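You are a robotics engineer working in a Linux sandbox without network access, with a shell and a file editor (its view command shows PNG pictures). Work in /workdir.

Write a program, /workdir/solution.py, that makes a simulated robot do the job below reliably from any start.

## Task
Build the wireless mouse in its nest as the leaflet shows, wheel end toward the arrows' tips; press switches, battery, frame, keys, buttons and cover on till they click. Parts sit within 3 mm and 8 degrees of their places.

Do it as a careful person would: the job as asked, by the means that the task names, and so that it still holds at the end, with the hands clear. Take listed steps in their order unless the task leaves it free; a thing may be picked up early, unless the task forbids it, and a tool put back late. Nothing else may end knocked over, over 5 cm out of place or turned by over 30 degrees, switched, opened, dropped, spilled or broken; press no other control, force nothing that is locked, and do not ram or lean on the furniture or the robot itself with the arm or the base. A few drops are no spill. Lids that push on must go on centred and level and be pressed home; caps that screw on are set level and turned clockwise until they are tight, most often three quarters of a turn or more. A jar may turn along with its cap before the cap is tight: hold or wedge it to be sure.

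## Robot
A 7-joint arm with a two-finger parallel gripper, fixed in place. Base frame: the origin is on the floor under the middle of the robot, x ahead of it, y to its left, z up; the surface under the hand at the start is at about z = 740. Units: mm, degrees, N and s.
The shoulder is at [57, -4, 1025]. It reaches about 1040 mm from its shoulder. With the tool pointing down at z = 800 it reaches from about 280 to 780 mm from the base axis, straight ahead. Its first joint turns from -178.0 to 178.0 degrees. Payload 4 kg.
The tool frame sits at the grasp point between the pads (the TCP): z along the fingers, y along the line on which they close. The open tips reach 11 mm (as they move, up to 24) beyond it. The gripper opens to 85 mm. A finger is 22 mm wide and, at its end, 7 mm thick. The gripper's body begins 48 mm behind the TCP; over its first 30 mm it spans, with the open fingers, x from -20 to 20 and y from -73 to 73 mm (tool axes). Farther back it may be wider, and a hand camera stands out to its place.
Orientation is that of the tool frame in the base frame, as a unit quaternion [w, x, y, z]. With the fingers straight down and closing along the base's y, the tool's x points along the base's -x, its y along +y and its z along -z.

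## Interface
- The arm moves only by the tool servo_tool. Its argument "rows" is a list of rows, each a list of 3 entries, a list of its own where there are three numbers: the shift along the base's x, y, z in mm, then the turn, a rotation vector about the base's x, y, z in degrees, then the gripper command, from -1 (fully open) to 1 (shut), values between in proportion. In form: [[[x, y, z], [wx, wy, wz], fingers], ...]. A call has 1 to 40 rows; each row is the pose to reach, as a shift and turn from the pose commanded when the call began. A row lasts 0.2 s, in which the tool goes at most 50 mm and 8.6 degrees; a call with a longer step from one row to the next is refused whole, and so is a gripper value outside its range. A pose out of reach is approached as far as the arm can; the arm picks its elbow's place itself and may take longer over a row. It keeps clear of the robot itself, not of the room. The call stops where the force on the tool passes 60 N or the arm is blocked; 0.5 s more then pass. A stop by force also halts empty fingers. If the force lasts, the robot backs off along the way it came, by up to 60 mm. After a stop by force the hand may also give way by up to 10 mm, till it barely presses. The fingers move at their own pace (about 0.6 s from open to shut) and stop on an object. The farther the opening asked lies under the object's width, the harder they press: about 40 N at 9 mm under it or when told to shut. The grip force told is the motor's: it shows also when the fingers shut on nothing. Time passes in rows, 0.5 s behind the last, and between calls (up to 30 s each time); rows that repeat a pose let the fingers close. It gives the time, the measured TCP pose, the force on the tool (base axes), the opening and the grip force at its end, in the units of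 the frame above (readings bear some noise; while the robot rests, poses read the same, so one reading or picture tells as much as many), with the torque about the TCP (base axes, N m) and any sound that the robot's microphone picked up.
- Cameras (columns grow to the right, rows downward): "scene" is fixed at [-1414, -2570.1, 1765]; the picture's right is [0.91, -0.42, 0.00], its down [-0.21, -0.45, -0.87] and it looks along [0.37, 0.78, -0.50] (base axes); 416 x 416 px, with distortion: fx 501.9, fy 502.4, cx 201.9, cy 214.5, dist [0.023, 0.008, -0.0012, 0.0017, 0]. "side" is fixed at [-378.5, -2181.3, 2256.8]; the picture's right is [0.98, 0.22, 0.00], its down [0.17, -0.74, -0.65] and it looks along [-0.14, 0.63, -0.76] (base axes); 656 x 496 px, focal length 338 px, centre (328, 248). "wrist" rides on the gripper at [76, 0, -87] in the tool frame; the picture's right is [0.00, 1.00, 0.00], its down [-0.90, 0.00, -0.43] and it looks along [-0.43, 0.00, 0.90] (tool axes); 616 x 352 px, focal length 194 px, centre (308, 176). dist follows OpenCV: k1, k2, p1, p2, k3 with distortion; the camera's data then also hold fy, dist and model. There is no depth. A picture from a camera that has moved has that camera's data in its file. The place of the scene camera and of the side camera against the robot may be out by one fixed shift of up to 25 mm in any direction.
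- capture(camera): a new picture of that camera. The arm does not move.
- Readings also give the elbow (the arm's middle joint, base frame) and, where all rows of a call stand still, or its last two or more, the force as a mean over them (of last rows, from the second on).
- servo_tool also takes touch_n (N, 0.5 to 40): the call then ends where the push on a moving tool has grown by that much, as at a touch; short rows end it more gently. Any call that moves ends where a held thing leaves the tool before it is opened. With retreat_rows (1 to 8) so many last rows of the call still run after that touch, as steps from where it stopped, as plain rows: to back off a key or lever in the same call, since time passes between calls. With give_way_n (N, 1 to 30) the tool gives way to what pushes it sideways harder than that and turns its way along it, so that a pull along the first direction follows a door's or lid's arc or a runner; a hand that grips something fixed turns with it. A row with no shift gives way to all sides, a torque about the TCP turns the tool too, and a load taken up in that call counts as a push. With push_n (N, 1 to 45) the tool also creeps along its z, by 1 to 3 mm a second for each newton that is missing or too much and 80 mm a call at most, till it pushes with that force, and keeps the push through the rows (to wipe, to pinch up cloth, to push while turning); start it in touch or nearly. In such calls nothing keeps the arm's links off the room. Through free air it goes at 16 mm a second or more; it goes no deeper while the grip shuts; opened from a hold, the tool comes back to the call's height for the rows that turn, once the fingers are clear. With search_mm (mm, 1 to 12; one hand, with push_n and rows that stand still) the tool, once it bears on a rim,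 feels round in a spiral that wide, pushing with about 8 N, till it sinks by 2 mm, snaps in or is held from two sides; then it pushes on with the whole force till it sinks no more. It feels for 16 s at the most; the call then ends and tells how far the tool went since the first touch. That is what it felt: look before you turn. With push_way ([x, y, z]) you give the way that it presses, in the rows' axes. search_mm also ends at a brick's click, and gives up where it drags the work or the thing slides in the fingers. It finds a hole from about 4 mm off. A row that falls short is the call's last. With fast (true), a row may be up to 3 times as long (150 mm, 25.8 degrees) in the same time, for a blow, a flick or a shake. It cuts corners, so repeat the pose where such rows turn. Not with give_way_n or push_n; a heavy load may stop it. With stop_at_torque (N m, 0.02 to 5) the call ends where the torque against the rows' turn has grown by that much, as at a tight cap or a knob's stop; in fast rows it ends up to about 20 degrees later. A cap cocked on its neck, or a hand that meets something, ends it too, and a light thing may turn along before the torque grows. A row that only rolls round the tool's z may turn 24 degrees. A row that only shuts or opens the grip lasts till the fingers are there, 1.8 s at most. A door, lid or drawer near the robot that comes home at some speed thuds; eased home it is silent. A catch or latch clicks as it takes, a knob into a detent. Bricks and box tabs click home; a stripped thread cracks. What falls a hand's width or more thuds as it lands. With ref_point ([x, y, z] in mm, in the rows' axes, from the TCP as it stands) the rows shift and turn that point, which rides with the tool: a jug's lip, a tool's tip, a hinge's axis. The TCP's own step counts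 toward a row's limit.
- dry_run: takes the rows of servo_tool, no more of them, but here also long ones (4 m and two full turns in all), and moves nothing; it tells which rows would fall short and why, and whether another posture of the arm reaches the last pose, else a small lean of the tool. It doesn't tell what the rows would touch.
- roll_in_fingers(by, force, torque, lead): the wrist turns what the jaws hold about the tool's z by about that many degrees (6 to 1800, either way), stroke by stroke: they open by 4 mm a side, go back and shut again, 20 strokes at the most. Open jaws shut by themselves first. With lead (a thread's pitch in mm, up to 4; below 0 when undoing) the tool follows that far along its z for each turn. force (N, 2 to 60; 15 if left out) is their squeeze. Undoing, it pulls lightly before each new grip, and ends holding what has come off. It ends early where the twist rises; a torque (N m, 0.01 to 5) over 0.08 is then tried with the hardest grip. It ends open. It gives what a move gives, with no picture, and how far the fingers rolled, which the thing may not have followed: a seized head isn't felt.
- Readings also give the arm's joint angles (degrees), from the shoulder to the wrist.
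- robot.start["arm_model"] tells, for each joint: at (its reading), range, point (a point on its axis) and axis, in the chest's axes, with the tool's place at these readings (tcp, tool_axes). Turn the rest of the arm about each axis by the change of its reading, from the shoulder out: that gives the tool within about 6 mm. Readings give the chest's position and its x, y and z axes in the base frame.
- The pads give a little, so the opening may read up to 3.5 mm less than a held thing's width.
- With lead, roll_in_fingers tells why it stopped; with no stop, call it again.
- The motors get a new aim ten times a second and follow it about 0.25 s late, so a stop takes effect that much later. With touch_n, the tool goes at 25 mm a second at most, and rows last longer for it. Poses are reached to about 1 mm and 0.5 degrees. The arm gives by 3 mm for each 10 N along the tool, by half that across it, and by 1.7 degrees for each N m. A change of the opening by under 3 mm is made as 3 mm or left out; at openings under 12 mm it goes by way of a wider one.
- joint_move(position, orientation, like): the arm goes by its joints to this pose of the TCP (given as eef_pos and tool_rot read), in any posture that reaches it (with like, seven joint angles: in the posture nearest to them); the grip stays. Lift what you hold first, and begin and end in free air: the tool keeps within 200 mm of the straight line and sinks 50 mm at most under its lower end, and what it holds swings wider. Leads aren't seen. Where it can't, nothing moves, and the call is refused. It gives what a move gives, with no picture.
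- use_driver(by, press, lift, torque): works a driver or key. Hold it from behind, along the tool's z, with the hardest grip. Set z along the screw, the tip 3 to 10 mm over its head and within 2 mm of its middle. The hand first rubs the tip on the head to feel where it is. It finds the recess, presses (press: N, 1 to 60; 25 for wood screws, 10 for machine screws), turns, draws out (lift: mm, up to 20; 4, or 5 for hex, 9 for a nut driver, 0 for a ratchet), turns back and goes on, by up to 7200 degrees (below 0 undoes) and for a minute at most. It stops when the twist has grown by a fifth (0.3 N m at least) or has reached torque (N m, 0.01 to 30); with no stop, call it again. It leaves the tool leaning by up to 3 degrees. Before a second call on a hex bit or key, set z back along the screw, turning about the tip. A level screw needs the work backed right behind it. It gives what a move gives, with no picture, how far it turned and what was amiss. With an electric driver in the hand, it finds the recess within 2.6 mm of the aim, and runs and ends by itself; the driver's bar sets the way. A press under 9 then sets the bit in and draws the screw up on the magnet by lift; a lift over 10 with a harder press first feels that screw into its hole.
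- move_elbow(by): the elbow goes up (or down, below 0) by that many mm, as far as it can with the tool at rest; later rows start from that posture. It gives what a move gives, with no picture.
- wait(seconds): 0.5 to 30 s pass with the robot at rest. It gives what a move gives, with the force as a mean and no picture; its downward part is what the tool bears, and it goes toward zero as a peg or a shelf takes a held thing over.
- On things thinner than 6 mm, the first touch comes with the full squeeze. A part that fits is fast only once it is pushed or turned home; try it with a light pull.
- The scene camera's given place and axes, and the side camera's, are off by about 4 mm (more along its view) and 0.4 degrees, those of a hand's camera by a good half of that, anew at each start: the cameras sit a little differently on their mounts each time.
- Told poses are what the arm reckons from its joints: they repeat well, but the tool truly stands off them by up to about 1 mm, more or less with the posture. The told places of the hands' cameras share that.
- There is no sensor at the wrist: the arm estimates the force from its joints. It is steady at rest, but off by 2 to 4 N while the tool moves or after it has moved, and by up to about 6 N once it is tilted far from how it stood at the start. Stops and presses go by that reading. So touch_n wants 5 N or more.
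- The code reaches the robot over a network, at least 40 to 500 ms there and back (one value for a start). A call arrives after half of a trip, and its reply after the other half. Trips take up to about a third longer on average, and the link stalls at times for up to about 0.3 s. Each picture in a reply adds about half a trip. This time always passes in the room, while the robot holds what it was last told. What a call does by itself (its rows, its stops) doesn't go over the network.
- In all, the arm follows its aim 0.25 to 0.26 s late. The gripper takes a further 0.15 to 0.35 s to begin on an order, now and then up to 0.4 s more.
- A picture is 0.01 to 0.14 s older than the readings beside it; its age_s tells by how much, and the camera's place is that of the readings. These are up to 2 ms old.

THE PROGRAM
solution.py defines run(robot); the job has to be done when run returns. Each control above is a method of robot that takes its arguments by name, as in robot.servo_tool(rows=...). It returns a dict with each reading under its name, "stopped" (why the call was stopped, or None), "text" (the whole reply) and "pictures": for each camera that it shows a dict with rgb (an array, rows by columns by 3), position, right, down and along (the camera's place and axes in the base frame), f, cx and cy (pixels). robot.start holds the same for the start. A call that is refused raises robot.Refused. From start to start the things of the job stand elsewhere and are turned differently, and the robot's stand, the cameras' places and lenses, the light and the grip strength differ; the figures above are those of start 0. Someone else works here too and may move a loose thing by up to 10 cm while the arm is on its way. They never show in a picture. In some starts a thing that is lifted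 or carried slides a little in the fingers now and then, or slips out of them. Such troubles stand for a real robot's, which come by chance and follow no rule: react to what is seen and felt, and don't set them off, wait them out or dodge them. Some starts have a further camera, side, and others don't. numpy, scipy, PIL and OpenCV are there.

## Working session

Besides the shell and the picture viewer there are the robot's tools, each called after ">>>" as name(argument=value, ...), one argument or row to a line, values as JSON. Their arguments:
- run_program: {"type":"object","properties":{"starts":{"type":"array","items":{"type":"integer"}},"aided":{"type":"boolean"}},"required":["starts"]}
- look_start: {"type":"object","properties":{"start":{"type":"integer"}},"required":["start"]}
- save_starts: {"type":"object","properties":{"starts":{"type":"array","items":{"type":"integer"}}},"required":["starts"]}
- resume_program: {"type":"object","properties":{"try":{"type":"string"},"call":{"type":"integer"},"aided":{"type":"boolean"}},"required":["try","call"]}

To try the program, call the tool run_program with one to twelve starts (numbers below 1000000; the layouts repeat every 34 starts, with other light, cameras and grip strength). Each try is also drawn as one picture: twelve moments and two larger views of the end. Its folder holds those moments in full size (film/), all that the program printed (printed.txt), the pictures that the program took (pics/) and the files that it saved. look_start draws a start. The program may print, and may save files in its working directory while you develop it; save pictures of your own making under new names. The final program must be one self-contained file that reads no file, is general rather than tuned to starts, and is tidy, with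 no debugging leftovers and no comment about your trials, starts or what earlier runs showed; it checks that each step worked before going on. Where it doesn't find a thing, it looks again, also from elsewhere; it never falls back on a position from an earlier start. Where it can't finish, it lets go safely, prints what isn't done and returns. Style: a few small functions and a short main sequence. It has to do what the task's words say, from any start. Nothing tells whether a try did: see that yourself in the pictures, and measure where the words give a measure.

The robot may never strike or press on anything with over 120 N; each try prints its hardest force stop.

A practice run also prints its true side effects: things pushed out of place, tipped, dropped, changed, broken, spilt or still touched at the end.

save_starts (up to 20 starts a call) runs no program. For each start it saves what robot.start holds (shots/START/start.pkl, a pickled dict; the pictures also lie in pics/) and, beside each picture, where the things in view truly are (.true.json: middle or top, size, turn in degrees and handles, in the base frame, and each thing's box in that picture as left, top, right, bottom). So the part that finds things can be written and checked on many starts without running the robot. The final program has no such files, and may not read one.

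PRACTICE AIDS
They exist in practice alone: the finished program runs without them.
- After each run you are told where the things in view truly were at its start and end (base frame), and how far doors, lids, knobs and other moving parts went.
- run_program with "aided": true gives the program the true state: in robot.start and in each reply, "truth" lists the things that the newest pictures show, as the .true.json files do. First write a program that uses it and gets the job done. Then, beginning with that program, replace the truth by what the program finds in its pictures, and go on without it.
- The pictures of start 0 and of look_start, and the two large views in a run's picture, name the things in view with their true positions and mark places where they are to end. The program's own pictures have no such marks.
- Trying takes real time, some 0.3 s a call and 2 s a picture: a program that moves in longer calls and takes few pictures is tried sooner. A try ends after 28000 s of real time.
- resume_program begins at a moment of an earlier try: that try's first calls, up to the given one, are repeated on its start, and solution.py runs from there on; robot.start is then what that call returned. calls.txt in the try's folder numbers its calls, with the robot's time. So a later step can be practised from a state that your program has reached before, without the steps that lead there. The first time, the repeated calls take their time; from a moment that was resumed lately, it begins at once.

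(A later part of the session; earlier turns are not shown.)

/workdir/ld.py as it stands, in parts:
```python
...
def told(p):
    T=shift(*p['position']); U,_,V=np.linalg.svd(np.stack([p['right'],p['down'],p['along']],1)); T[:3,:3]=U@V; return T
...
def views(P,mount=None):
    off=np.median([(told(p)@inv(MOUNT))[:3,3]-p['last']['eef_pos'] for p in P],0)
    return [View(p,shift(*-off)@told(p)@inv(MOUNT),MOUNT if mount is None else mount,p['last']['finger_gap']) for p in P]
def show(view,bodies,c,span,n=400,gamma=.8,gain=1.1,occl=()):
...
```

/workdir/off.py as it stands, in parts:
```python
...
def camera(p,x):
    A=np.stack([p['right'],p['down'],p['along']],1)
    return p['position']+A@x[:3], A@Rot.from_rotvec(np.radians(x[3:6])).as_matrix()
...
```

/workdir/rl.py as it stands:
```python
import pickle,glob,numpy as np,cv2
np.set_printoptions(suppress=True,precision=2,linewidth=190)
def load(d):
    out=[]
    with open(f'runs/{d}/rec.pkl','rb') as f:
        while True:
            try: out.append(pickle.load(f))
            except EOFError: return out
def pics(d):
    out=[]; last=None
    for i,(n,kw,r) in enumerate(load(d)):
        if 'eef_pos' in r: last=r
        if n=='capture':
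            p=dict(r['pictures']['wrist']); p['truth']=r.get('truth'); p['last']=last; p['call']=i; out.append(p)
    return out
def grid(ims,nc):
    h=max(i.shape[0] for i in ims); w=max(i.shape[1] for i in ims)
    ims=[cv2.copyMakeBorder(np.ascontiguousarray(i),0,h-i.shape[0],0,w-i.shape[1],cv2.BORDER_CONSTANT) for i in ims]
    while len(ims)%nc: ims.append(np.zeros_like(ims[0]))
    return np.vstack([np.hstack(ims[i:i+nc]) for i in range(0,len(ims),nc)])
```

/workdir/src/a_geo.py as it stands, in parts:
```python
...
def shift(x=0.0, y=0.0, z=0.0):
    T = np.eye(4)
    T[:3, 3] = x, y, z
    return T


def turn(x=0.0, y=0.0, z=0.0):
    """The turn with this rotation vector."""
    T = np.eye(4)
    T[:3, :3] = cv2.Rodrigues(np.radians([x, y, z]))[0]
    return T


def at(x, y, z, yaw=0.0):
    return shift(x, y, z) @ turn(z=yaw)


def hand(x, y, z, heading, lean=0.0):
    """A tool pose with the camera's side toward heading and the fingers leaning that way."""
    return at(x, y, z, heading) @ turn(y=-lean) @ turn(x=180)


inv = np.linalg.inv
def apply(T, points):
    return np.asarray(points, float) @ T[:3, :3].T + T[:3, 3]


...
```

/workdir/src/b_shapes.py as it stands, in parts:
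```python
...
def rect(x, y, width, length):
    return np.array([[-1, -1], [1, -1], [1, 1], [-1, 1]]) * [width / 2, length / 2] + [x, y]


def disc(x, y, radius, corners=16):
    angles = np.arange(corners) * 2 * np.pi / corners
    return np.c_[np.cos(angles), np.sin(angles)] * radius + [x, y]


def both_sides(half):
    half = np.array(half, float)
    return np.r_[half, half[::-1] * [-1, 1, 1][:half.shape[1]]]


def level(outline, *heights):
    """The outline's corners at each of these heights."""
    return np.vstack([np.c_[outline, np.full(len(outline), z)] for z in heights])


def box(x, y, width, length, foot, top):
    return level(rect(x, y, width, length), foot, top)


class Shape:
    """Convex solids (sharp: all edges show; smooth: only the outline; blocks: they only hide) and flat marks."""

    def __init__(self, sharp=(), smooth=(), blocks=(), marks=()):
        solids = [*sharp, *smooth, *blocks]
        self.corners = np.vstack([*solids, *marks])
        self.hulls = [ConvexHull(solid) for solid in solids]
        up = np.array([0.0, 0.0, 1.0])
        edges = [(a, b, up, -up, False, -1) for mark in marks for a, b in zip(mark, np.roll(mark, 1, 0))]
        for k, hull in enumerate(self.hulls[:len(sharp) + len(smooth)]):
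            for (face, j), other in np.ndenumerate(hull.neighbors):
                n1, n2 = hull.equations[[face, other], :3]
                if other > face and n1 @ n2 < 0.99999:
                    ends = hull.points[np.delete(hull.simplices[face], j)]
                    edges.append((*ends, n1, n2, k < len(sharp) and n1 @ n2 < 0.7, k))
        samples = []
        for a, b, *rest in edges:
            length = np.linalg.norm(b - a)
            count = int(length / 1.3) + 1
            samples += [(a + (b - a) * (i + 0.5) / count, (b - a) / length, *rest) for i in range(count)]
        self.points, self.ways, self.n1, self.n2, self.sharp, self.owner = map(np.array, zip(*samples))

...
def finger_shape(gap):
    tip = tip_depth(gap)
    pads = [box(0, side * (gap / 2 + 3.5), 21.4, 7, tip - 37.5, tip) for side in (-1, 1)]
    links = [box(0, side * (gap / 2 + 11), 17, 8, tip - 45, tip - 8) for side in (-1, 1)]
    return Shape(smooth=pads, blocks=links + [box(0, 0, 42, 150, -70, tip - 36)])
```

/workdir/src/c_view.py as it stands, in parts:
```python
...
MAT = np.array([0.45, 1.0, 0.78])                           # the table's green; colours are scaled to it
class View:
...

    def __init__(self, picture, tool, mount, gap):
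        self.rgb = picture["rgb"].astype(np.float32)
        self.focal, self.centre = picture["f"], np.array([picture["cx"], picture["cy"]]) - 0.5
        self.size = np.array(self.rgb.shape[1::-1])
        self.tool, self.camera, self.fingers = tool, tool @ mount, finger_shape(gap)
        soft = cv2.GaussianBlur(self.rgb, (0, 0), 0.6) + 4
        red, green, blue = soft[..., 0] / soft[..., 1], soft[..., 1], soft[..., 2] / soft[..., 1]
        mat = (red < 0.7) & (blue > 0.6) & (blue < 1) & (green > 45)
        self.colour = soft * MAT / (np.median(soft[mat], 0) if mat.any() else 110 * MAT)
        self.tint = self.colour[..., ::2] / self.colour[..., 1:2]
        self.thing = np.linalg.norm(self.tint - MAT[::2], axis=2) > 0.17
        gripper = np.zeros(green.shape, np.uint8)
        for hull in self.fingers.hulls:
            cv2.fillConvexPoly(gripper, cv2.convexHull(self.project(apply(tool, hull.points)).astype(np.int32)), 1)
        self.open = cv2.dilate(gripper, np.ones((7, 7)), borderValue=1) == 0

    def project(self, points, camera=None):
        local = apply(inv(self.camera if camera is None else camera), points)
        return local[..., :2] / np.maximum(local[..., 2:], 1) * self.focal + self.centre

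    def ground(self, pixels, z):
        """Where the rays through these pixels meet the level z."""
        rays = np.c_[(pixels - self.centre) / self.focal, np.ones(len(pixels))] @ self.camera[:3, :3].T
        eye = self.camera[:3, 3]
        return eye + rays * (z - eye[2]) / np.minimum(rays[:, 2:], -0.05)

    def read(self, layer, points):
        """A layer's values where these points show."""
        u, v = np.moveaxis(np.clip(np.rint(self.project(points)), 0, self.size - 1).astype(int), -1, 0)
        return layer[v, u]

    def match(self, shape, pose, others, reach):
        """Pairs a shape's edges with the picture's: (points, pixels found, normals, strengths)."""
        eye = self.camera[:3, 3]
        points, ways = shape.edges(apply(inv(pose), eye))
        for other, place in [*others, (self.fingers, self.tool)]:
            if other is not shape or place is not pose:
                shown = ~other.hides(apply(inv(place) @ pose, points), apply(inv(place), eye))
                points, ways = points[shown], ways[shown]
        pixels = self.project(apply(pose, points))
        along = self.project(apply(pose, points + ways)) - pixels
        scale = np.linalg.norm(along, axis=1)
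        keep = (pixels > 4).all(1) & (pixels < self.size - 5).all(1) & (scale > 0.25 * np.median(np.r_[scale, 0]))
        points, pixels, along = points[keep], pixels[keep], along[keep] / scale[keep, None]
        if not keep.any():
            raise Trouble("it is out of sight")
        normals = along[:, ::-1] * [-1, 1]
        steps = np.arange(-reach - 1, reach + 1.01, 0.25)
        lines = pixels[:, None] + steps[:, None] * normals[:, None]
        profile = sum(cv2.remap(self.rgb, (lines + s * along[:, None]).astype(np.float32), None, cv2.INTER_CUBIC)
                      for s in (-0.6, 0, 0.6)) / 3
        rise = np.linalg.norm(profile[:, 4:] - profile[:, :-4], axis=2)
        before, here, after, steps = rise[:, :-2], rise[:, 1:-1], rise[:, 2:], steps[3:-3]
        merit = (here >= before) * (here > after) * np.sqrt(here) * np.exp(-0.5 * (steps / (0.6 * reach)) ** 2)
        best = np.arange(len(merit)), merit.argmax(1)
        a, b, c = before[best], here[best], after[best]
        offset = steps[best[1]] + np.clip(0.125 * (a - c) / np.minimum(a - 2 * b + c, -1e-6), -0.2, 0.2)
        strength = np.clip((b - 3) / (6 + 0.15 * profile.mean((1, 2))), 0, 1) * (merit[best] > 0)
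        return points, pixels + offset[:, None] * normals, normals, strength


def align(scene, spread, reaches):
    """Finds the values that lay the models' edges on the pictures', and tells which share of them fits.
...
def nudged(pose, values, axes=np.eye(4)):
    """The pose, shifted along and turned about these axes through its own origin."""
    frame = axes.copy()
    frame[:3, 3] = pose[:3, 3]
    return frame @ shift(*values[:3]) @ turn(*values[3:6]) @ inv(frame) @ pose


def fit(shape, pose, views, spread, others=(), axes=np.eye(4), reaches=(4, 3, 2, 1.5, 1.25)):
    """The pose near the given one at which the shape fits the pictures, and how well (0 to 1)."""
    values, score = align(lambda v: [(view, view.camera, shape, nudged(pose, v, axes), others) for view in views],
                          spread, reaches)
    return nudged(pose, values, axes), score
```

>>> run_program(
  starts=[7,12],
  aided=true,
)

```text
start 7: the program ran to its end; ended at 197 s after 136 calls; force stops 0; side effects: none; picture: runs/010_start7/film.png
truly, at the start (base frame, mm): mouse bottom middle [473.0, 444.0, 749.0], turned -47.0 degrees; mouse board middle [417.0, 559.0, 757.0], turned -15.0 degrees; brass weight middle [581.0, 289.0, 747.0], turned 149.0 degrees; brass weight middle [640.0, 352.0, 747.0], turned -87.0 degrees; micro switch middle [374.0, 357.0, 743.0], turned -27.0 degrees; battery pack middle [538.0, 199.0, 746.0], turned 13.0 degrees; mouse frame middle [626.0, 151.0, 748.0], turned 128.0 degrees; left mouse button middle [719.0, 88.0, 748.0], turned 124.0 degrees; right mouse button middle [741.0, 321.0, 748.0], turned -136.0 degrees; palm cover middle [463.0, 179.0, 748.0], turned -141.0 degrees
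truly, at the end (base frame, mm): mouse bottom middle [473.0, 444.0, 749.0], turned -47.0 degrees; mouse board middle [417.0, 559.0, 757.0], turned -15.0 degrees; scroll wheel middle [301.0, 540.0, 758.0], turned 36.0 degrees; brass weight middle [581.0, 289.0, 747.0], turned 149.0 degrees; brass weight middle [640.0, 352.0, 747.0], turned -87.0 degrees; brass weight middle [702.0, 287.0, 747.0], turned -77.0 degrees; micro switch middle [599.0, 467.0, 743.0], turned 142.0 degrees; micro switch middle [374.0, 357.0, 743.0], turned -27.0 degrees; mouse frame middle [626.0, 151.0, 748.0], turned 128.0 degrees; left mouse button middle [719.0, 88.0, 748.0], turned 124.0 degrees; palm cover middle [463.0, 179.0, 748.0], turned -141.0 degrees; board rest middle [415.0, 551.0, 746.0], turned -15.0 degrees; mouse leaflet middle [730.0, 563.0, 873.0], turned -49.0 degrees; wheel stand middle [302.0, 540.0, 750.0], turned -54.0 degrees

start 12: the program ran to its end; ended at 214 s after 136 calls; force stops 0; side effects: none; picture: runs/010_start12/film.png
truly, at the start (base frame, mm): mouse bottom middle [415.0, 323.0, 749.0], turned -40.0 degrees; mouse board middle [515.0, 566.0, 757.0], turned -78.0 degrees; brass weight middle [484.0, 212.0, 747.0], turned -13.0 degrees; brass weight middle [470.0, 80.0, 747.0], turned -43.0 degrees; battery pack middle [581.0, 204.0, 746.0], turned -124.0 degrees; mouse frame middle [634.0, 297.0, 748.0], turned 146.0 degrees; speed key middle [660.0, 225.0, 743.0], turned 136.0 degrees; left mouse button middle [743.0, 135.0, 748.0], turned -78.0 degrees; right mouse button middle [650.0, 112.0, 748.0], turned 102.0 degrees; palm cover middle [723.0, 376.0, 748.0], turned -164.0 degrees; trackball board middle [869.0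, 113.0, 757.0], turned -45.0 degrees; board rest middle [869.0, 113.0, 746.0], turned -45.0 degrees
truly, at the end (base frame, mm): mouse bottom middle [415.0, 323.0, 749.0], turned -40.0 degrees; mouse board middle [515.0, 566.0, 757.0], turned -78.0 degrees; brass weight middle [484.0, 212.0, 747.0], turned -13.0 degrees; micro switch middle [376.0, 538.0, 743.0], turned 119.0 degrees; micro switch middle [340.0, 565.0, 743.0], turned -24.0 degrees; mouse frame middle [634.0, 297.0, 748.0], turned 146.0 degrees; speed key middle [660.0, 225.0, 743.0], turned 136.0 degrees; speed key middle [703.0, 249.0, 743.0], turned -126.0 degrees; left mouse button middle [743.0, 135.0, 748.0], turned -78.0 degrees; right mouse button middle [650.0, 112.0, 748.0], turned 102.0 degrees; palm cover middle [723.0, 376.0, 748.0], turned -164.0 degrees; board rest middle [507.0, 564.0, 746.0], turned -78.0 degrees; mouse leaflet middle [762.0, 575.0, 873.0], turned -49.0 degrees; board rest middle [869.0, 113.0, 746.0], turned -45.0 degrees
```

```bash
cd /workdir && grep -v '^None' runs/010_start7/out.txt; grep -E '^(steps|down)' runs/010_start12/out.txt
```

```text
 settle [ 0.18 -0.63  1.1 ] [ 0.18 -0.53  1.  ] [ 0.18 -0.53  1.  ] [ 0.18 -0.53  1.  ]
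 after [ 0.18 -0.53  1.  ]
 settle [ 0.42  0.48 -0.1 ] [0.52 0.48 0.2 ] [0.52 0.48 0.1 ] [0.52 0.48 0.2 ]
 after [0.52 0.48 0.2 ]
 settle [0.86 0.22 0.7 ] [0.66 0.32 0.7 ] [0.66 0.32 0.6 ] [0.66 0.32 0.6 ]
 after [0.66 0.32 0.6 ]
 settle [ 0.64  0.26 -0.1 ] [ 0.44  0.16 -0.5 ] [ 0.44  0.16 -0.5 ] [ 0.44  0.16 -0.5 ]
 after [ 0.44  0.16 -0.5 ]
 settle [-0.11  0.01  0.3 ] [-0.21  0.11 -0.6 ] [-0.21  0.11 -0.7 ] [-0.21  0.11 -0.7 ]
 after [-0.21  0.11 -0.7 ]
 settle [-0.18  0.35 -0.1 ] [-0.18  0.25 -0.6 ] [-0.18  0.25 -0.6 ] [-0.18  0.25 -0.6 ]
 after [-0.18  0.25 -0.6 ]
 settle [ 0.98 -0.13 -0.2 ] [ 0.68  0.27 -0.4 ] [ 0.68  0.27 -0.3 ] [ 0.68  0.37 -0.3 ]
 after [ 0.68  0.37 -0.3 ]
 settle [0.82 0.28 0.  ] [0.72 0.48 0.  ] [0.72 0.48 0.  ] [0.72 0.48 0.  ]
 after [0.72 0.48 0.  ]
steps [0.  0.  0.9 0.9 0.9 0.9 1.7 1.7 1.  1.  1.  1.  0.1 0.1 0.1 0.1]
steps [ 0.8  0.7  0.7  0.7  0.7  0.7  2.1  2.1  0.6  0.6  0.6  0.6  0.6  0.6 -0.1  0. ]
steps [0.  0.  0.  1.  1.1 1.1 1.1 1.1 1.1 1.1 1.1 0.  0.1 0.1 0.1 0.1]
down [0.42 0.55 0.4 ] [ 0.22 -0.05 -0.9 ] [0.62 0.15 0.  ] [1.02 0.25 0.3 ] dither [0.02 0.55 0.2 ]
down [0.05 0.74 0.2 ] [ 0.45  0.14 -0.6 ] [0.75 0.54 0.  ] [ 0.55  0.44 -0.4 ] dither [0.25 0.34 0.1 ]
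down [ 0.54  0.27 -0.2 ] [0.14 0.57 0.  ] [0.54 0.57 0.  ] [ 0.34  0.57 -0.2 ] dither [ 0.34  0.47 -0.4 ]
down [0.44 0.68 0.  ] [ 0.64  0.28 -0.3 ] [ 0.64 -0.12  0.4 ] [ 0.44  0.38 -0.3 ] dither [ 0.84  0.68 -0.3 ]
down [0.3  0.82 0.2 ] [ 0.7   1.12 -0.3 ] [ 0.1   0.32 -0.2 ] [0.4  0.82 0.2 ] dither [ 0.2   0.62 -0.1 ]
down [0.2  0.75 0.4 ] [0.3  0.55 0.1 ] [ 0.2   0.95 -0.2 ] [ 0.4   0.85 -0.4 ] dither [-0.1   0.55 -0.4 ]
steps [ 0.   0.   0.   0.6  0.6  0.6  1.7  1.8  0.9  0.8  0.8  0.8  0.8  0.8 -0.2 -0.2]
steps [ 0.   0.   0.8  0.8  0.8  0.7  0.8  0.8  0.8  0.8  0.8  0.8 -0.2 -0.1 -0.1 -0.1]
steps [0.  0.  1.2 1.  1.  1.  1.  1.  1.  1.  1.  1.  0.  0.1 0.1 0.1]
down [0.17 0.48 0.3 ] [0.67 0.08 0.7 ] [0.77 0.28 0.1 ] [0.27 0.38 0.4 ] dither [0.37 0.18 0.8 ]
down [0.8  0.07 0.8 ] [0.1  0.47 0.6 ] [0.2  0.17 0.4 ] [0.6  0.27 0.8 ] dither [0.2  0.27 0.2 ]
down [0.99 0.09 0.4 ] [ 0.29 -0.11  0.1 ] [0.59 0.29 0.3 ] [0.29 0.19 0.2 ] dither [ 0.79 -0.21  0.7 ]
down [0.18 0.41 0.  ] [0.28 0.01 0.9 ] [0.78 0.01 0.4 ] [0.68 0.11 0.4 ] dither [0.58 0.31 0.7 ]
down [0.44 0.15 0.8 ] [0.84 0.35 0.4 ] [ 0.14 -0.35  0.3 ] [0.34 0.25 0.5 ] dither [0.84 0.45 0.2 ]
down [0.95 0.37 0.  ] [ 0.25 -0.03  0.6 ] [0.65 0.37 0.7 ] [0.55 0.27 0.7 ] dither [0.75 0.07 0.5 ]
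```

```bash
cd /workdir
cat > t5.py <<'E'
from ld import *
import time
NEST=Shape(marks=[level(rect(0,0,103.1,154.9),0)]+[level([[s*41-6,24],[s*41+6,24],[s*41,44.1]],0) for s in(-1,1)])
ims=[]
for d in sorted(glob.glob('runs/010_*')):
  d=d[5:]; P=pics(d)
  E=np.array([(told(p)@inv(MOUNT))[:3,3]-p['last']['eef_pos'] for p in P]); print('off',E.mean(0),E.std(0))
  q=np.array(open(f'runs/009{d[3:]}/out.txt').read().split('nest')[1].split('[')[1].split(']')[0].split(),float)
  for sel in (range(8),[0,1,2,3,4,5],[0,1,4,6],[1,4,7]):
   for f in ([190,192,194.2,196,198] if len(sel)==8 else [194.2]):
    V=[views(P)[i] for i in sel]; N=at(*q)
    for w in V: w.focal=f
    x,sc=align(lambda v:[(w,w.tool@MOUNT@shift(*v[6:9])@turn(*v[9:]),NEST,nudged(N,v),()) for w in V],[20,20,1,.01,.01,20,5,5,5,1,1,1],(10,7,5,3,2,1.5,1.25,1.25))
    M=MOUNT@shift(*x[6:9])@turn(*x[9:]); N=nudged(N,x)
    for w in V: w.camera=w.tool@M
    per=[(fit(NEST,N,[w],[3,3,3,.01,.01,3],reaches=(1.5,1.25))[0]-N)[:3,3] for w in V]
    fv,fs=align(lambda v:[(w,w.camera,w.fingers,w.tool@shift(*v),[]) for w in V],[9,9,9],(6,4,3,2,1.5,1.25))
    print(d[9:],len(sel),f,'cam',(M-MOUNT)[:3,3],x[9:],'N',N[:3,3],'sc %.2f'%sc,'per',np.abs(per).max(0),'fing',fv,'%.2f'%fs)
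    if len(sel)==8 and f==194.2: ims+=[show(w,[(NEST,N),(w.fingers,w.tool)],apply(w.tool,[0,25,0]),110,450,.6) for w in V[:2]]; print(np.array(per).T)
cv2.imwrite('v/a.png',grid(ims,4))
E
python t5.py
```

```text
off [0.33 1.27 0.23] [0.18 0.14 0.12]
12 8 190 cam [ 0.06 -0.7  -2.18] [0.15 0.18 0.18] N [568.27 399.11 751.83] sc 0.64 per [1.08 0.7  2.92] fing [ 0.3   0.11 -0.22] 0.76
12 8 192 cam [ 0.86 -0.67 -2.46] [0.05 0.18 0.16] N [568.27 399.1  750.93] sc 0.70 per [0.68 0.37 2.21] fing [ 0.17 -0.1  -0.06] 0.76
12 8 194.2 cam [ 1.64 -0.59 -3.13] [-0.01  0.15  0.15] N [568.27 399.08 750.23] sc 0.78 per [0.28 0.14 1.44] fing [ 0.1  -0.24  0.04] 0.75
[[-0.16 -0.17  0.24 -0.15  0.04 -0.04  0.28 -0.07]
 [ 0.14 -0.01  0.07 -0.03  0.06 -0.11  0.11 -0.12]
 [ 0.16 -0.08 -0.2   0.38 -0.26 -0.29  1.44  0.41]]
12 8 196 cam [ 2.09 -0.5  -4.09] [0.01 0.13 0.12] N [568.24 399.07 749.98] sc 0.81 per [0.23 0.14 0.79] fing [ 0.02 -0.28 -0.02] 0.60
12 8 198 cam [ 2.5  -0.37 -5.32] [0.07 0.11 0.05] N [568.2  399.05 749.81] sc 0.80 per [0.24 0.2  0.25] fing [ 0.02 -0.14  0.08] 0.60
12 6 194.2 cam [ 1.54 -0.39 -3.02] [0.03 0.11 0.08] N [568.26 399.09 749.98] sc 0.79 per [0.22 0.17 0.46] fing [-0.06 -0.15  0.25] 0.59
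12 4 194.2 cam [ 1.46 -0.38 -2.8 ] [ 0.04  0.16 -0.03] N [568.17 399.09 749.88] sc 0.80 per [0.41 0.12 1.39] fing [-0.06  0.06  0.42] 0.59
12 3 194.2 cam [ 1.29 -0.69 -3.58] [0.1  0.12 0.41] N [568.18 399.04 750.62] sc 0.84 per [0.15 0.14 0.39] fing [-1.03 -1.4  -2.31] 0.81
off [-1.03  0.02  0.07] [0.14 0.13 0.25]
7 8 190 cam [0.32 3.24 0.57] [ 0.34 -0.63 -0.1 ] N [535.09 368.21 751.06] sc 0.38 per [0.82 0.68 0.72] fing [ 0.84  1.2  -9.45] 0.63
7 8 192 cam [0.28 1.36 7.89] [-0.11 -0.14  0.17] N [533.86 362.97 751.35] sc 0.78 per [0.61 0.42 1.33] fing [ 0.52  0.04 -0.81] 0.75
7 8 194.2 cam [1.   1.41 7.29] [-0.18 -0.14  0.11] N [533.88 362.96 750.69] sc 0.86 per [0.23 0.1  0.47] fing [-0.01  0.07 -0.29] 0.67
[[ 0.23 -0.08  0.02  0.07 -0.1  -0.08  0.16 -0.08]
 [-0.06  0.05 -0.05 -0.07 -0.01 -0.02  0.1   0.06]
 [ 0.19 -0.31 -0.07  0.31 -0.05  0.06  0.47  0.18]]
7 8 196 cam [1.4  1.46 6.44] [-0.16 -0.15  0.11] N [533.88 362.95 750.41] sc 0.87 per [0.17 0.1  0.27] fing [ 0.03  0.09 -0.16] 0.67
7 8 198 cam [1.96 1.46 5.64] [-0.18 -0.15  0.11] N [533.89 362.95 750.  ] sc 0.82 per [0.42 0.33 1.05] fing [0.15 0.09 0.1 ] 0.65
7 6 194.2 cam [0.87 1.43 7.59] [-0.13 -0.18  0.2 ] N [533.86 362.95 750.32] sc 0.86 per [0.23 0.12 0.32] fing [0.1  0.05 0.15] 0.78
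7 4 194.2 cam [0.73 1.26 7.54] [-0.12 -0.22  0.52] N [533.83 363.04 750.32] sc 0.89 per [0.13 0.12 0.5 ] fing [ 0.08 -0.47 -0.25] 0.77
7 3 194.2 cam [0.72 1.28 7.05] [-0.09 -0.1   0.19] N [533.82 363.   750.77] sc 0.90 per [0.05 0.04 0.27] fing [ 0.48  0.06 -0.47] 0.75
```

View /workdir/v/a.png

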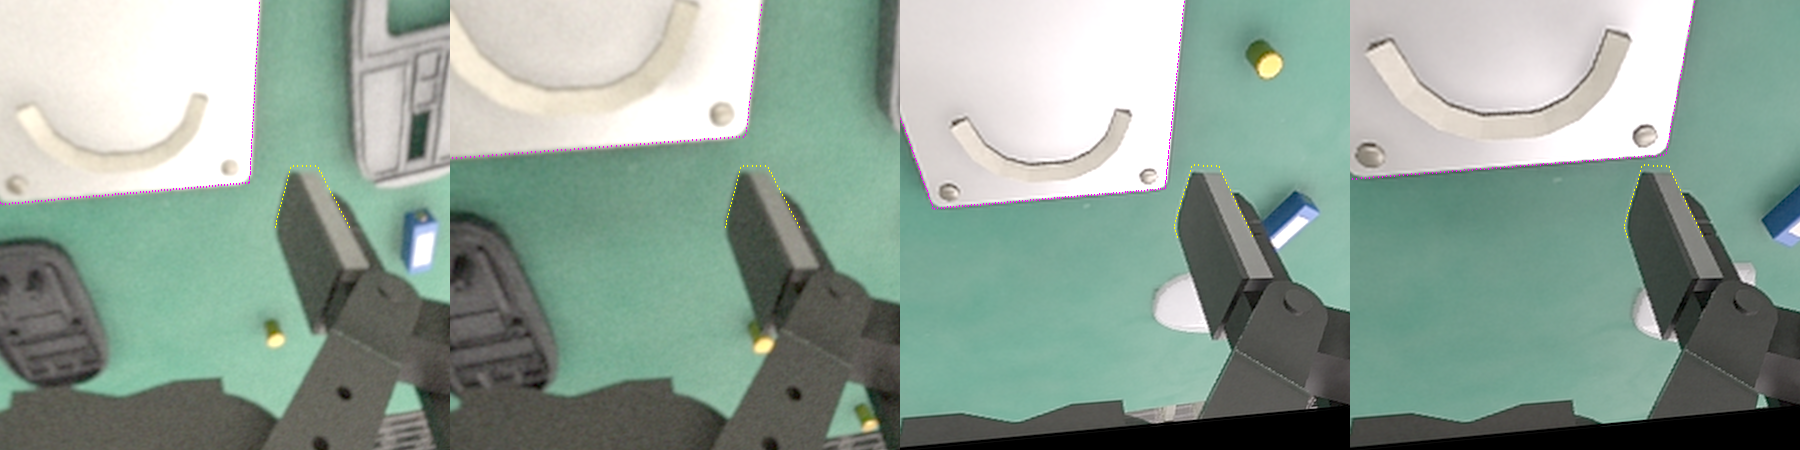

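```bash
cd /workdir && cat > t5.py <<'E'
from ld import *
import time
for d in sorted(glob.glob('runs/010_*')):
  d=d[5:]; P=pics(d)
  q=np.array(open(f'runs/009{d[3:]}/out.txt').read().split('nest')[1].split('[')[1].split(']')[0].split(),float)
  for gam in (1,1.5,2.2):
   for grow in (0,-.5):
    NEST=Shape(marks=[level(rect(0,0,103.1+2*grow,154.9+2*grow),0)]+[level([[s*41-6,24],[s*41+6,24],[s*41,44.1]],0) for s in(-1,1)])
    V=views(P); N=at(*q)
    for w in V: w.rgb=(255*(w.rgb/255)**gam).astype(np.float32)
    x,sc=align(lambda v:[(w,w.tool@MOUNT@shift(*v[6:9])@turn(*v[9:]),NEST,nudged(N,v),()) for w in V],[20,20,1,.01,.01,20,5,5,5,1,1,1],(10,7,5,3,2,1.5,1.25,1.25))
    M=MOUNT@shift(*x[6:9])@turn(*x[9:]); N=nudged(N,x)
    for w in V: w.camera=w.tool@M
    per=[(fit(NEST,N,[w],[3,3,3,.01,.01,3],reaches=(1.5,1.25))[0]-N)[:3,3] for w in V]
    print(d[9:],gam,grow,'cam',(M-MOUNT)[:3,3],x[9:],'N',N[:3,3],'sc %.2f'%sc,'per',np.array(per)[:,2])
  w=views(P)[0]; uv=w.project(apply(N,[51.5,0,0])); u,v=uv.astype(int); print(w.rgb[v,u-5:u+6].T)
E
python t5.py
```

```text
12 1 0 cam [ 1.64 -0.59 -3.13] [-0.01  0.15  0.15] N [568.27 399.08 750.23] sc 0.78 per [ 0.16 -0.08 -0.2   0.38 -0.26 -0.29  1.44  0.41]
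12 1 -0.5 cam [ 1.45 -0.84 -1.82] [-0.04  0.21  0.33] N [568.3  399.03 750.18] sc 0.70 per [ 0.22 -0.18 -0.38  0.49 -0.24 -0.5   2.    0.46]
12 1.5 0 cam [ 1.76 -0.5  -3.39] [-0.03  0.13  0.11] N [568.26 399.09 750.14] sc 0.84 per [ 0.12 -0.04 -0.14  0.26 -0.25 -0.2   1.04  0.3 ]
12 1.5 -0.5 cam [ 1.55 -0.68 -2.13] [-0.06  0.16  0.28] N [568.29 399.04 750.11] sc 0.75 per [ 0.21 -0.13 -0.32  0.39 -0.22 -0.39  1.65  0.38]
12 2.2 0 cam [ 1.86 -0.44 -3.66] [-0.05  0.12  0.06] N [568.27 399.1  750.05] sc 0.87 per [ 0.08  0.08 -0.09  0.14 -0.25 -0.15  0.66  0.21]
12 2.2 -0.5 cam [ 1.65 -0.59 -2.42] [-0.07  0.14  0.22] N [568.28 399.04 750.01] sc 0.80 per [ 0.2  -0.08 -0.24  0.27 -0.2  -0.3   1.29  0.29]
[[255. 255. 255. 255. 233. 155.  87.  68.  68.  68.  69.]
 [255. 255. 255. 255. 228. 161. 110. 100. 102. 105. 110.]
 [241. 243. 246. 247. 217. 147.  91.  82.  83.  83.  89.]]
7 1 0 cam [1.   1.41 7.29] [-0.18 -0.14  0.11] N [533.88 362.96 750.69] sc 0.86 per [ 0.19 -0.31 -0.07  0.31 -0.05  0.06  0.47  0.18]
7 1 -0.5 cam [0.67 1.42 8.3 ] [-0.16 -0.17  0.22] N [533.85 363.02 750.72] sc 0.78 per [ 0.36 -0.36 -0.18  0.44  0.01 -0.04  1.12  0.32]
7 1.5 0 cam [1.03 1.42 7.2 ] [-0.18 -0.14  0.11] N [533.88 362.95 750.69] sc 0.87 per [ 0.18 -0.3  -0.06  0.29 -0.05  0.09  0.35  0.17]
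7 1.5 -0.5 cam [0.72 1.43 8.21] [-0.17 -0.17  0.19] N [533.86 363.   750.72] sc 0.79 per [ 0.34 -0.38 -0.17  0.42 -0.   -0.02  1.    0.31]
7 2.2 0 cam [1.06 1.44 7.11] [-0.19 -0.15  0.1 ] N [533.89 362.93 750.68] sc 0.86 per [ 0.16 -0.28 -0.06  0.26 -0.06  0.11  0.23  0.16]
7 2.2 -0.5 cam [0.77 1.43 8.11] [-0.18 -0.16  0.17] N [533.87 362.98 750.72] sc 0.80 per [ 0.32 -0.4  -0.16  0.39 -0.01 -0.    0.87  0.3 ]
[[243. 244. 244. 245. 246. 248. 247. 102.  60.  60.  61.]
 [232. 233. 234. 234. 235. 239. 246. 114.  85.  93.  99.]
 [236. 236. 237. 237. 239. 241. 245. 109.  76.  83.  86.]]
```

```bash
cd /workdir && python - <<'E'
import re
s=open('src/b_shapes.py').read()
s=s.replace('''    """Convex solids (sharp: all edges show; smooth: only the outline; blocks: they only hide) and flat marks."""

    def __init__(self, sharp=(), smooth=(), blocks=(), marks=()):
        solids = [*sharp, *smooth, *blocks]
        self.corners = np.vstack([*solids, *marks])
        self.hulls = [ConvexHull(solid) for solid in solids]
''','''    """A thing as the camera sees it, made of convex solids and flat marks.

    Sharp solids show all their edges and smooth ones their outline; hollow ones hide nothing, blocks only hide.
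    """

    def __init__(self, sharp=(), smooth=(), hollow=(), blocks=(), marks=()):
        self.corners = np.vstack([*sharp, *smooth, *hollow, *blocks, *marks])
        self.hulls = [ConvexHull(solid) for solid in [*sharp, *smooth, *blocks]]
        drawn = [*enumerate(self.hulls[:len(sharp) + len(smooth)]), *((-1, ConvexHull(solid)) for solid in hollow)]
''').replace("for k, hull in enumerate(self.hulls[:len(sharp) + len(smooth)]):","for k, hull in drawn:").replace("k < len(sharp) and n1","0 <= k < len(sharp) and n1")
s=s.replace("tip - 37.5, tip) for side","tip - 37.5, tip - 1.5) for side")
open('src/b_shapes.py','w').write(s)
s=open('src/c_view.py').read()
s=s.replace('''    def __init__(self, picture, tool, mount, gap):
        self.rgb = picture["rgb"].astype(np.float32)
''','''    def __init__(self, picture, tool, mount, gap, held=None):
        self.rgb = picture["rgb"].astype(np.float32)
        self.light = (self.rgb / 255) ** 2.2
''').replace('''        for hull in self.fingers.hulls:
            cv2.fillConvexPoly(gripper, cv2.convexHull(self.project(apply(tool, hull.points)).astype(np.int32)), 1)
''','''        for points in [hull.points for hull in self.fingers.hulls] + ([] if held is None else [held]):
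            cv2.fillConvexPoly(gripper, cv2.convexHull(self.project(apply(tool, points)).astype(np.int32)), 1)
''').replace("cv2.remap(self.rgb, (lines","cv2.remap(self.light, (lines").replace("np.sqrt(here) * np.exp","here ** 0.35 * np.exp").replace('''        offset = steps[best[1]] + np.clip(0.125 * (a - c) / np.minimum(a - 2 * b + c, -1e-6), -0.2, 0.2)
        strength = np.clip((b - 3) / (6 + 0.15 * profile.mean((1, 2))), 0, 1) * (merit[best] > 0)
''','''        offset = steps[best[1]] + np.clip(0.125 * (a - c) / np.minimum(a - 2 * b + c, -1e-9), -0.2, 0.2)
        grey = 255 * np.maximum(profile.mean((1, 2)), 0.003) ** (1 / 2.2)
        contrast = b * 116 * (grey / 255) ** -1.2
        strength = np.clip((contrast - 3) / (6 + 0.1 * grey), 0, 1) * (merit[best] > 0)
''')
s=s.replace('''    def match(self''','''    def blobs(self, z):
        """The things that show whole on the mat: (middle, size and colour, outline in the picture)."""
        count, labels, stats, _ = cv2.connectedComponentsWithStats((self.thing | ~self.open).astype(np.uint8))
        for label in 1 + np.flatnonzero((stats[1:, 4] >= 6) & (stats[1:, 4] < 20000)):
            v, u = np.nonzero(labels == label)
            points = self.ground(np.c_[u, v], z)
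            if self.open[v, u].all() and self.slant(points.mean(0)) < 1.25:
                width, length = np.sqrt(12 * np.abs(np.linalg.eigvalsh(np.cov(points[:, :2].T))))
                vivid = np.linalg.norm(self.tint[v, u] - MAT[::2], axis=1)
                red, green, blue = self.colour[v, u][vivid >= np.median(vivid)].mean(0)
                outline = cv2.convexHull(np.c_[u, v].astype(np.float32))
                yield points.mean(0), np.array([length, width, red / green, blue / green, green]), outline

    def slant(self, points):
        """The tangent of the angle between straight down and the line of sight to these points."""
        rays = points - self.camera[:3, 3]
        return np.linalg.norm(rays[..., :2], axis=-1) / -rays[..., 2]

    def match(self''').replace("count, labels, stats, _ =","_, labels, stats, _ =")
open('src/c_view.py','w').write(s)
E
cat > src/d_parts.py <<'E'


# ---------------------------------------------------------------- the parts (x right, y to the wheel end, z from the foot)

def inset(outline, by):
    sides = np.roll(outline, -1, 0) - outline
    inward = sides[:, ::-1] * [-1, 1] / np.linalg.norm(sides, axis=1)[:, None]
    before = np.roll(inward, 1, 0)
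    return outline + by * (inward + before) / (1 + (inward * before).sum(1))[:, None]


def grip(x, y, z, heading, width, lean=0.0):
    """A hold on a part: the pose of the middle of the finger tips, and the part's width there."""
    return hand(x, y, z, heading, lean), width


class Part:
    """signs: ranges of a blob's length, width, red and blue tint and brightness.

    rests: the ways it lies (its pose over the table, and the corners of what it lies on).
    hold: the grip for fitting it; others: further grips, for moving it on the table.
    """

    def __init__(self, name, shape, signs, hold, others=(), rests=None, turns=(0,), lying_hold=None):
        self.name, self.shape, self.signs = name, shape, np.reshape(signs, (5, 2))
        self.hold, self.others, self.turns, self.lying_hold = hold, others, turns, lying_hold
        self.rests = rests or [(np.eye(4), np.empty((0, 3)))]

    def resembles(self, signs):
        return np.all((self.signs[:, 0] <= signs) & (signs <= self.signs[:, 1]))


OUTLINE = both_sides([[7.6, -57], [16.6, -53], [23.6, -46.3], [27.7, -35.2], [29, -18.2], [28.65, 0], [27.9, 20],
                      [26.9, 37], [23.1, 47.4], [17.5, 54], [7.9, 56.3]])
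SIDES = (-1, 1)
NOTHING = np.empty((0, 3))
NEST = Shape(marks=[level(rect(0, 0, 103.1, 154.9), 0)]
             + [level([[s * 41 - 6, 24], [s * 41 + 6, 24], [s * 41, 44.1]], 0) for s in SIDES])
POCKETS = [(0, -3.7, 20.6, 14.8, 5.4), (0, -21.5, 36.6, 13.9, 7.1)] + [(x, -37.1, 10.8, 10.6, 7.3) for x in (-14, 0, 14)]
BOTTOM = Part(
    "bottom",
    Shape(hollow=[np.r_[level(OUTLINE, 0, 7), level(inset(OUTLINE, 2.5), 10.4)]],
          sharp=[box(s * 16.45, 24.3, 2.3, 33.9, 2.4, 7.8) for s in SIDES] + [box(s * 8, 33.3, 5.5, 7.4, 2.4, 18) for s in SIDES],
          marks=[level(rect(x, y, w + 2.2, l + 2.2), top) for x, y, w, l, top in POCKETS]),
    [96, 125, 48, 66, 0.7, 1.0, 0.88, 1.1, 0, 0.76], grip(0, -5, 1.5, 90, 57.6))
LENS = Part(
    "lens", Shape(sharp=[box(0, 0, 19.9, 13.8, 0, 3.6), box(0, 0, 9.7, 7.4, 3.6, 12.5)]),
    [15, 29, 11, 23, 0.6, 0.88, 0.84, 1.02, 1.0, 3], grip(0, 0, 6.8, 0, 7.4),
    [grip(0, 0, 0.8, 0, 13.8), grip(0, 0, 0.8, 90, 19.9)], turns=(0, 180))
BOARD = Part(
    "board",
    Shape(sharp=[box(-13.45, -5, 10.8, 13.8, 1.6, 9.2), box(14.55, -5, 6.9, 12, 1.6, 6.8)],
          smooth=[box(x, y, 8.25, 15.07, 1.6, 3.7) for x, y in ((-16.4, 17), (16.4, 17), (0, -5))],
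          marks=[level(both_sides([[19.5, -27], [21, -25.5], [21, 26.8], [11.2, 26.8], [11.2, 3.4]]), 1.2),
                 level(rect(0, -19, 12.4, 10), 1.6)] + [level(disc(s * 16.4, -21, 1.8, 8), 1.6) for s in SIDES]),
    [62, 84, 55, 72, 0.6, 0.95, 0.7, 0.93, 0.7, 3], grip(-17, -5, 5, 0, 13.8), [grip(-13.45, -5, 4.5, 0, 13.8)],
    rests=[(shift(0, 8, 12), box(0, 0, 60, 68, 0, 4))])
SWITCH = Part(
    "switch", Shape(sharp=[box(0, 0, 5.9, 12.6, 0, 7)]),
    [10, 22, 5, 18, 1.1, 4, 0.72, 1.05, 0, 3], grip(0, 0, 3, 0, 12.6), [grip(0, 0, 1, 90, 5.9)],
    rests=[(shift(-3.5, 0, 2.95) @ turn(y=90), NOTHING), (np.eye(4), NOTHING)], turns=(0, 180))
WHEEL = Part(
    "wheel", Shape(smooth=[apply(turn(y=90), level(disc(0, 0, 12.9, 24), -3.4, 3.4))]),
    [40, 58, 39, 52, 0.74, 1.05, 0.75, 0.93, 0.8, 3], grip(0, 0, 4.5, 90, 6.8), [grip(0, 0, -2, 0, 25.8)],
    rests=[(shift(0, 0, 18.6), box(0, 0, 43.7, 43.7, 0, 3.3))], turns=(0, 180))
WEIGHT = Part(
    "weight", Shape(sharp=[level(disc(0, 0, 4.8, 20), 0, 13.8)]),
    [8, 26, 8, 16, 0.62, 1.12, 0, 0.76, 0, 3], grip(0, 0, 6, 0, 9.8), turns=range(0, 360, 30))
BATTERY = Part(
    "battery", Shape(smooth=[box(0, 0, 35.2, 12.6, 0, 12.5)], marks=[level(rect(0, 0, 22.1, 8.1), 12.5)]),
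    [32, 48, 11, 30, 0, 0.8, 1.12, 4, 0, 3], grip(0, 0, 8.8, 90, 35.2), [grip(0, 0, 2, 0, 12.6)], turns=(0, 180))
FRAME = Part(
    "frame",
    Shape(smooth=[level(OUTLINE, 0, 11.6), level(both_sides([[18.6, 51], [17.5, 54], [7.9, 56.3]]), 8.6, 15.4)],
          sharp=[box(0, 7.5, 10, 23.5, 11.6, 15)],
          marks=[level(both_sides([[12.5, -43.4], [15.7, -42.1], [16.9, -39], [16.9, -15.7], [15.7, -12.6], [12.5, -11.3]]), 11.6),
                 level(rect(0, 33.4, 9.3, 28.2), 11.6)]),
    [98, 128, 54, 70, 0.7, 1.0, 0.88, 1.1, 0.7, 1.4], grip(0, -3, 2, 90, 57.6))
KEY = Part(
    "key", Shape(sharp=[box(0, 0, 6.7, 8.6, 0, 15.1)]),
    [7, 27, 6, 20, 1.02, 4, 0, 0.72, 0, 3], grip(0, -5.5, 8, 90, 6.7), [grip(0, 0, 3, 0, 8.6)],
    rests=[(shift(-7.55, 0, 3.35) @ turn(y=90), NOTHING), (np.eye(4), NOTHING)], turns=(0, 180))
BUTTON_TOP = np.array([[11.8, -27.8, 15.8], [10.3, -14.8, 15.3], [11.8, -0.6, 10], [11.5, 15, 6.5], [11.5, 27.8, 3],
                       [-4.2, 27.4, 3.8], [-7.3, 24.2, 3.4], [-9.7, 14.8, 3.1], [-10.6, -6.1, 3.9], [-11.45, -27.9, 5.2],
                       [-0.4, -27.8, 12.3]])
LEFT, RIGHT = (Part(
    name, Shape(smooth=[np.r_[BUTTON_TOP, BUTTON_TOP * [1, 1, 0]] * [s, 1, 1]]),
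    [49, 74, 18, 38, 0.7, 1.0, 0.88, 1.08, 1.3, 4], grip(0, 0, 0.6, 0, 55.6), [grip(0, -10, 0.8, 90, 22.6)])
    for name, s in (("left button", 1), ("right button", -1)))
COVER = Part(
    "cover",
    Shape(smooth=[np.r_[level(both_sides([[7.55, -26.2], [16.3, -22.4], [22.8, -15.8], [27.5, -4], [29.1, 12.4], [28.6, 26.5]]), 0, 5.1),
                        both_sides([[4, 26.2, 16.5], [12.2, 26.2, 14.9], [21.8, 26.2, 10.8], [4, 10, 16.6], [13, 10, 14.5],
                                    [21, 10, 10.5], [4, -3, 14.5], [13, -3, 12.5], [7.2, -15.4, 11.5]])]]),
    [49, 70, 45, 60, 0.7, 1.0, 0.9, 1.08, 1.2, 4], grip(0, 13, 0.8, 90, 58), [grip(0, 0, 0.8, 0, 52.7)])
PARTS = [BOTTOM, LENS, BOARD, SWITCH, WHEEL, WEIGHT, BATTERY, FRAME, KEY, LEFT, RIGHT, COVER]


def upright(pose):
    return pose[2, 2] > 0.95


def recognise(part, view, middle, outline, table):
    """The pose of a part that a blob shows, and how well it fits."""
    def overlap(pixels):
        hull = cv2.convexHull(pixels.astype(np.float32))
        both = cv2.intersectConvexConvex(hull, outline)[0]
        return both / (cv2.contourArea(hull) + cv2.contourArea(outline) - both)

    def centroid(pixels):
        moments = cv2.moments(cv2.convexHull(pixels.astype(np.float32)))
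        return view.ground(np.array([[moments["m10"], moments["m01"]]]) / moments["m00"], middle[2])[0]

    guesses = []
    for rest, stand in part.rests:
        corners = np.r_[apply(rest, part.shape.corners), stand]
        places = [at(*middle[:2], table, yaw) for yaw in range(0, 360, 6)]
        places = [shift(*centroid(outline) - centroid(view.project(apply(place, corners)))) @ place for place in places]
        merits = np.array([overlap(view.project(apply(place, corners))) for place in places])
        peaks = [i for i in np.argsort(-merits) if merits[i] >= np.take(merits, range(i - 4, i + 5), mode="wrap").max()]
        guesses += [places[i] @ rest for i in peaks[:4]]
    return max((fit(part.shape, guess, [view], ON_TABLE, reaches=(3, 2, 1.5, 1.25)) for guess in guesses), key=lambda f: f[1])


ON_TABLE = [3, 3, 0.01, 0.01, 0.01, 8]
E
cat > t7.py <<'E'
from ld import *
import collections,time
NM={'bottom':'mouse bottom','lens':'sensor lens','board':'mouse board','switch':'micro switch','wheel':'scroll wheel','weight':'brass weight','battery':'battery pack','frame':'mouse frame','key':'speed key','left button':'left mouse button','right button':'right mouse button','cover':'palm cover'}
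for d in sorted(glob.glob('runs/009_*')):
    d=d[5:]; P=pics(d); T={}
    for p in P:
        for t in p['truth']: T[(t['name'],tuple(t['centre']))]=t
    hits=collections.Counter(); false=[]
    for w in views(P)[-14:-4]:
        for m,s,o in w.blobs(746):
            for part in PARTS:
                if part.resembles(s):
                    k=[k for k in T if (k[0]==NM[part.name] or 'button' in k[0] and 'button' in part.name) and np.hypot(*(m-k[1])[:2])<22]
                    if k: hits[k[0]]+=1
                    else: false.append((part.name,m[:2].round().tolist(),min(T,key=lambda k:np.hypot(*(m-k[1])[:2]))[0]))
    print(d,'few',[(k,hits[k]) for k in T if k[0] in NM.values() and hits[k]<2],'false',false)
E
python t7.py
```

```text
009_start0 few [(('brass weight', (296.0, -267.0, 747.0)), 1), (('right mouse button', (358.0, -40.0, 748.0)), 0)] false [('board', [595.0, -385.0], 'board rest'), ('board', [595.0, -385.0], 'board rest')]
009_start10 few [(('mouse bottom', (394.0, 10.0, 749.0)), 0)] false [('board', [597.0, -534.0], 'trackball board'), ('board', [599.0, -534.0], 'trackball board')]
009_start12 few [(('mouse frame', (634.0, 297.0, 748.0)), 0), (('speed key', (660.0, 225.0, 743.0)), 1), (('micro switch', (245.0, 622.0, 743.0)), 0)] false [('weight', [701.0, 253.0], 'speed key'), ('board', [866.0, 115.0], 'board rest'), ('weight', [704.0, 249.0], 'speed key'), ('board', [867.0, 109.0], 'board rest')]
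009_start15 few [(('mouse frame', (353.0, 79.0, 748.0)), 0), (('right mouse button', (305.0, -149.0, 748.0)), 0)] false [('board', [542.0, -386.0], 'trackball board'), ('board', [541.0, -387.0], 'trackball board')]
009_start19 few [(('mouse bottom', (333.0, 535.0, 749.0)), 0), (('scroll wheel', (269.0, 631.0, 758.0)), 1), (('brass weight', (517.0, 435.0, 747.0)), 1), (('mouse frame', (612.0, 111.0, 748.0)), 0), (('palm cover', (659.0, 343.0, 748.0)), 1)] false [('board', [763.0, 217.0], 'trackball board'), ('board', [761.0, 217.0], 'trackball board')]
009_start22 few [(('mouse board', (343.0, 535.0, 757.0)), 0), (('micro switch', (124.0, 622.0, 743.0)), 0)] false [('board', [761.0, 149.0], 'trackball board'), ('board', [760.0, 151.0], 'trackball board')]
009_start26 few [(('mouse board', (309.0, 653.0, 757.0)), 1), (('mouse frame', (517.0, 410.0, 748.0)), 0), (('micro switch', (350.0, 582.0, 743.0)), 0), (('battery pack', (607.0, 393.0, 746.0)), 0)] false [('board', [759.0, 220.0], 'trackball board'), ('board', [759.0, 223.0], 'trackball board')]
009_start29 few [(('brass weight', (690.0, 6.0, 747.0)), 0), (('mouse board', (477.0, 535.0, 757.0)), 0)] false [('board', [834.0, 76.0], 'board rest'), ('board', [831.0, 69.0], 'board rest')]
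009_start3 few [(('mouse board', (395.0, 561.0, 757.0)), 0), (('mouse frame', (624.0, 307.0, 748.0)), 0), (('right mouse button', (661.0, 52.0, 748.0)), 0), (('speed key', (714.0, 107.0, 743.0)), 0)] false [('board', [834.0, 149.0], 'board rest'), ('board', [832.0, 147.0], 'board rest')]
009_start31 few [(('mouse board', (394.0, 535.0, 757.0)), 1), (('brass weight', (479.0, 466.0, 747.0)), 0), (('battery pack', (595.0, 287.0, 746.0)), 0), (('right mouse button', (685.0, 31.0, 748.0)), 0), (('palm cover', (684.0, 201.0, 748.0)), 1)] false [('board', [832.0, 74.0], 'trackball board'), ('board', [830.0, 73.0], 'trackball board')]
009_start33 few [(('mouse bottom', (663.0, 5.0, 749.0)), 1), (('mouse frame', (389.0, -135.0, 748.0)), 1)] false [('board', [591.0, -583.0], 'trackball board'), ('board', [591.0, -582.0], 'trackball board'), ('board', [591.0, -582.0], 'trackball board')]
009_start7 few [(('mouse bottom', (473.0, 444.0, 749.0)), 0), (('mouse board', (417.0, 559.0, 757.0)), 1), (('brass weight', (581.0, 289.0, 747.0)), 1), (('mouse frame', (626.0, 151.0, 748.0)), 1)] false [('board', [834.0, 74.0], 'board rest'), ('board', [831.0, 80.0], 'board rest')]
```

```bash
cd /workdir && cat > t8.py <<'E'
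from ld import *
ims=[]
for d,ks in (('009_start3',(1,2,7)),('009_start12',(1,6,7)),('009_start26',(1,2,7))):
    V=views(pics(d))[-14:-4]
    for k in ks:
        w=V[k]; im=np.ascontiguousarray(w.rgb[...,::-1].astype(np.uint8)); im[w.thing]=im[w.thing]*.5+np.array([0,0,127]); im[~w.open]=im[~w.open]*.5+np.array([127,0,0])
        for m,s,o in w.blobs(746): cv2.polylines(im,[o.astype(np.int32)],True,(0,255,255) if any(p.resembles(s) for p in PARTS) else (255,255,255))
        ims.append(im)
cv2.imwrite('v/a.png',grid(ims,3))
E
python t8.py
```

```text
(no output)
```

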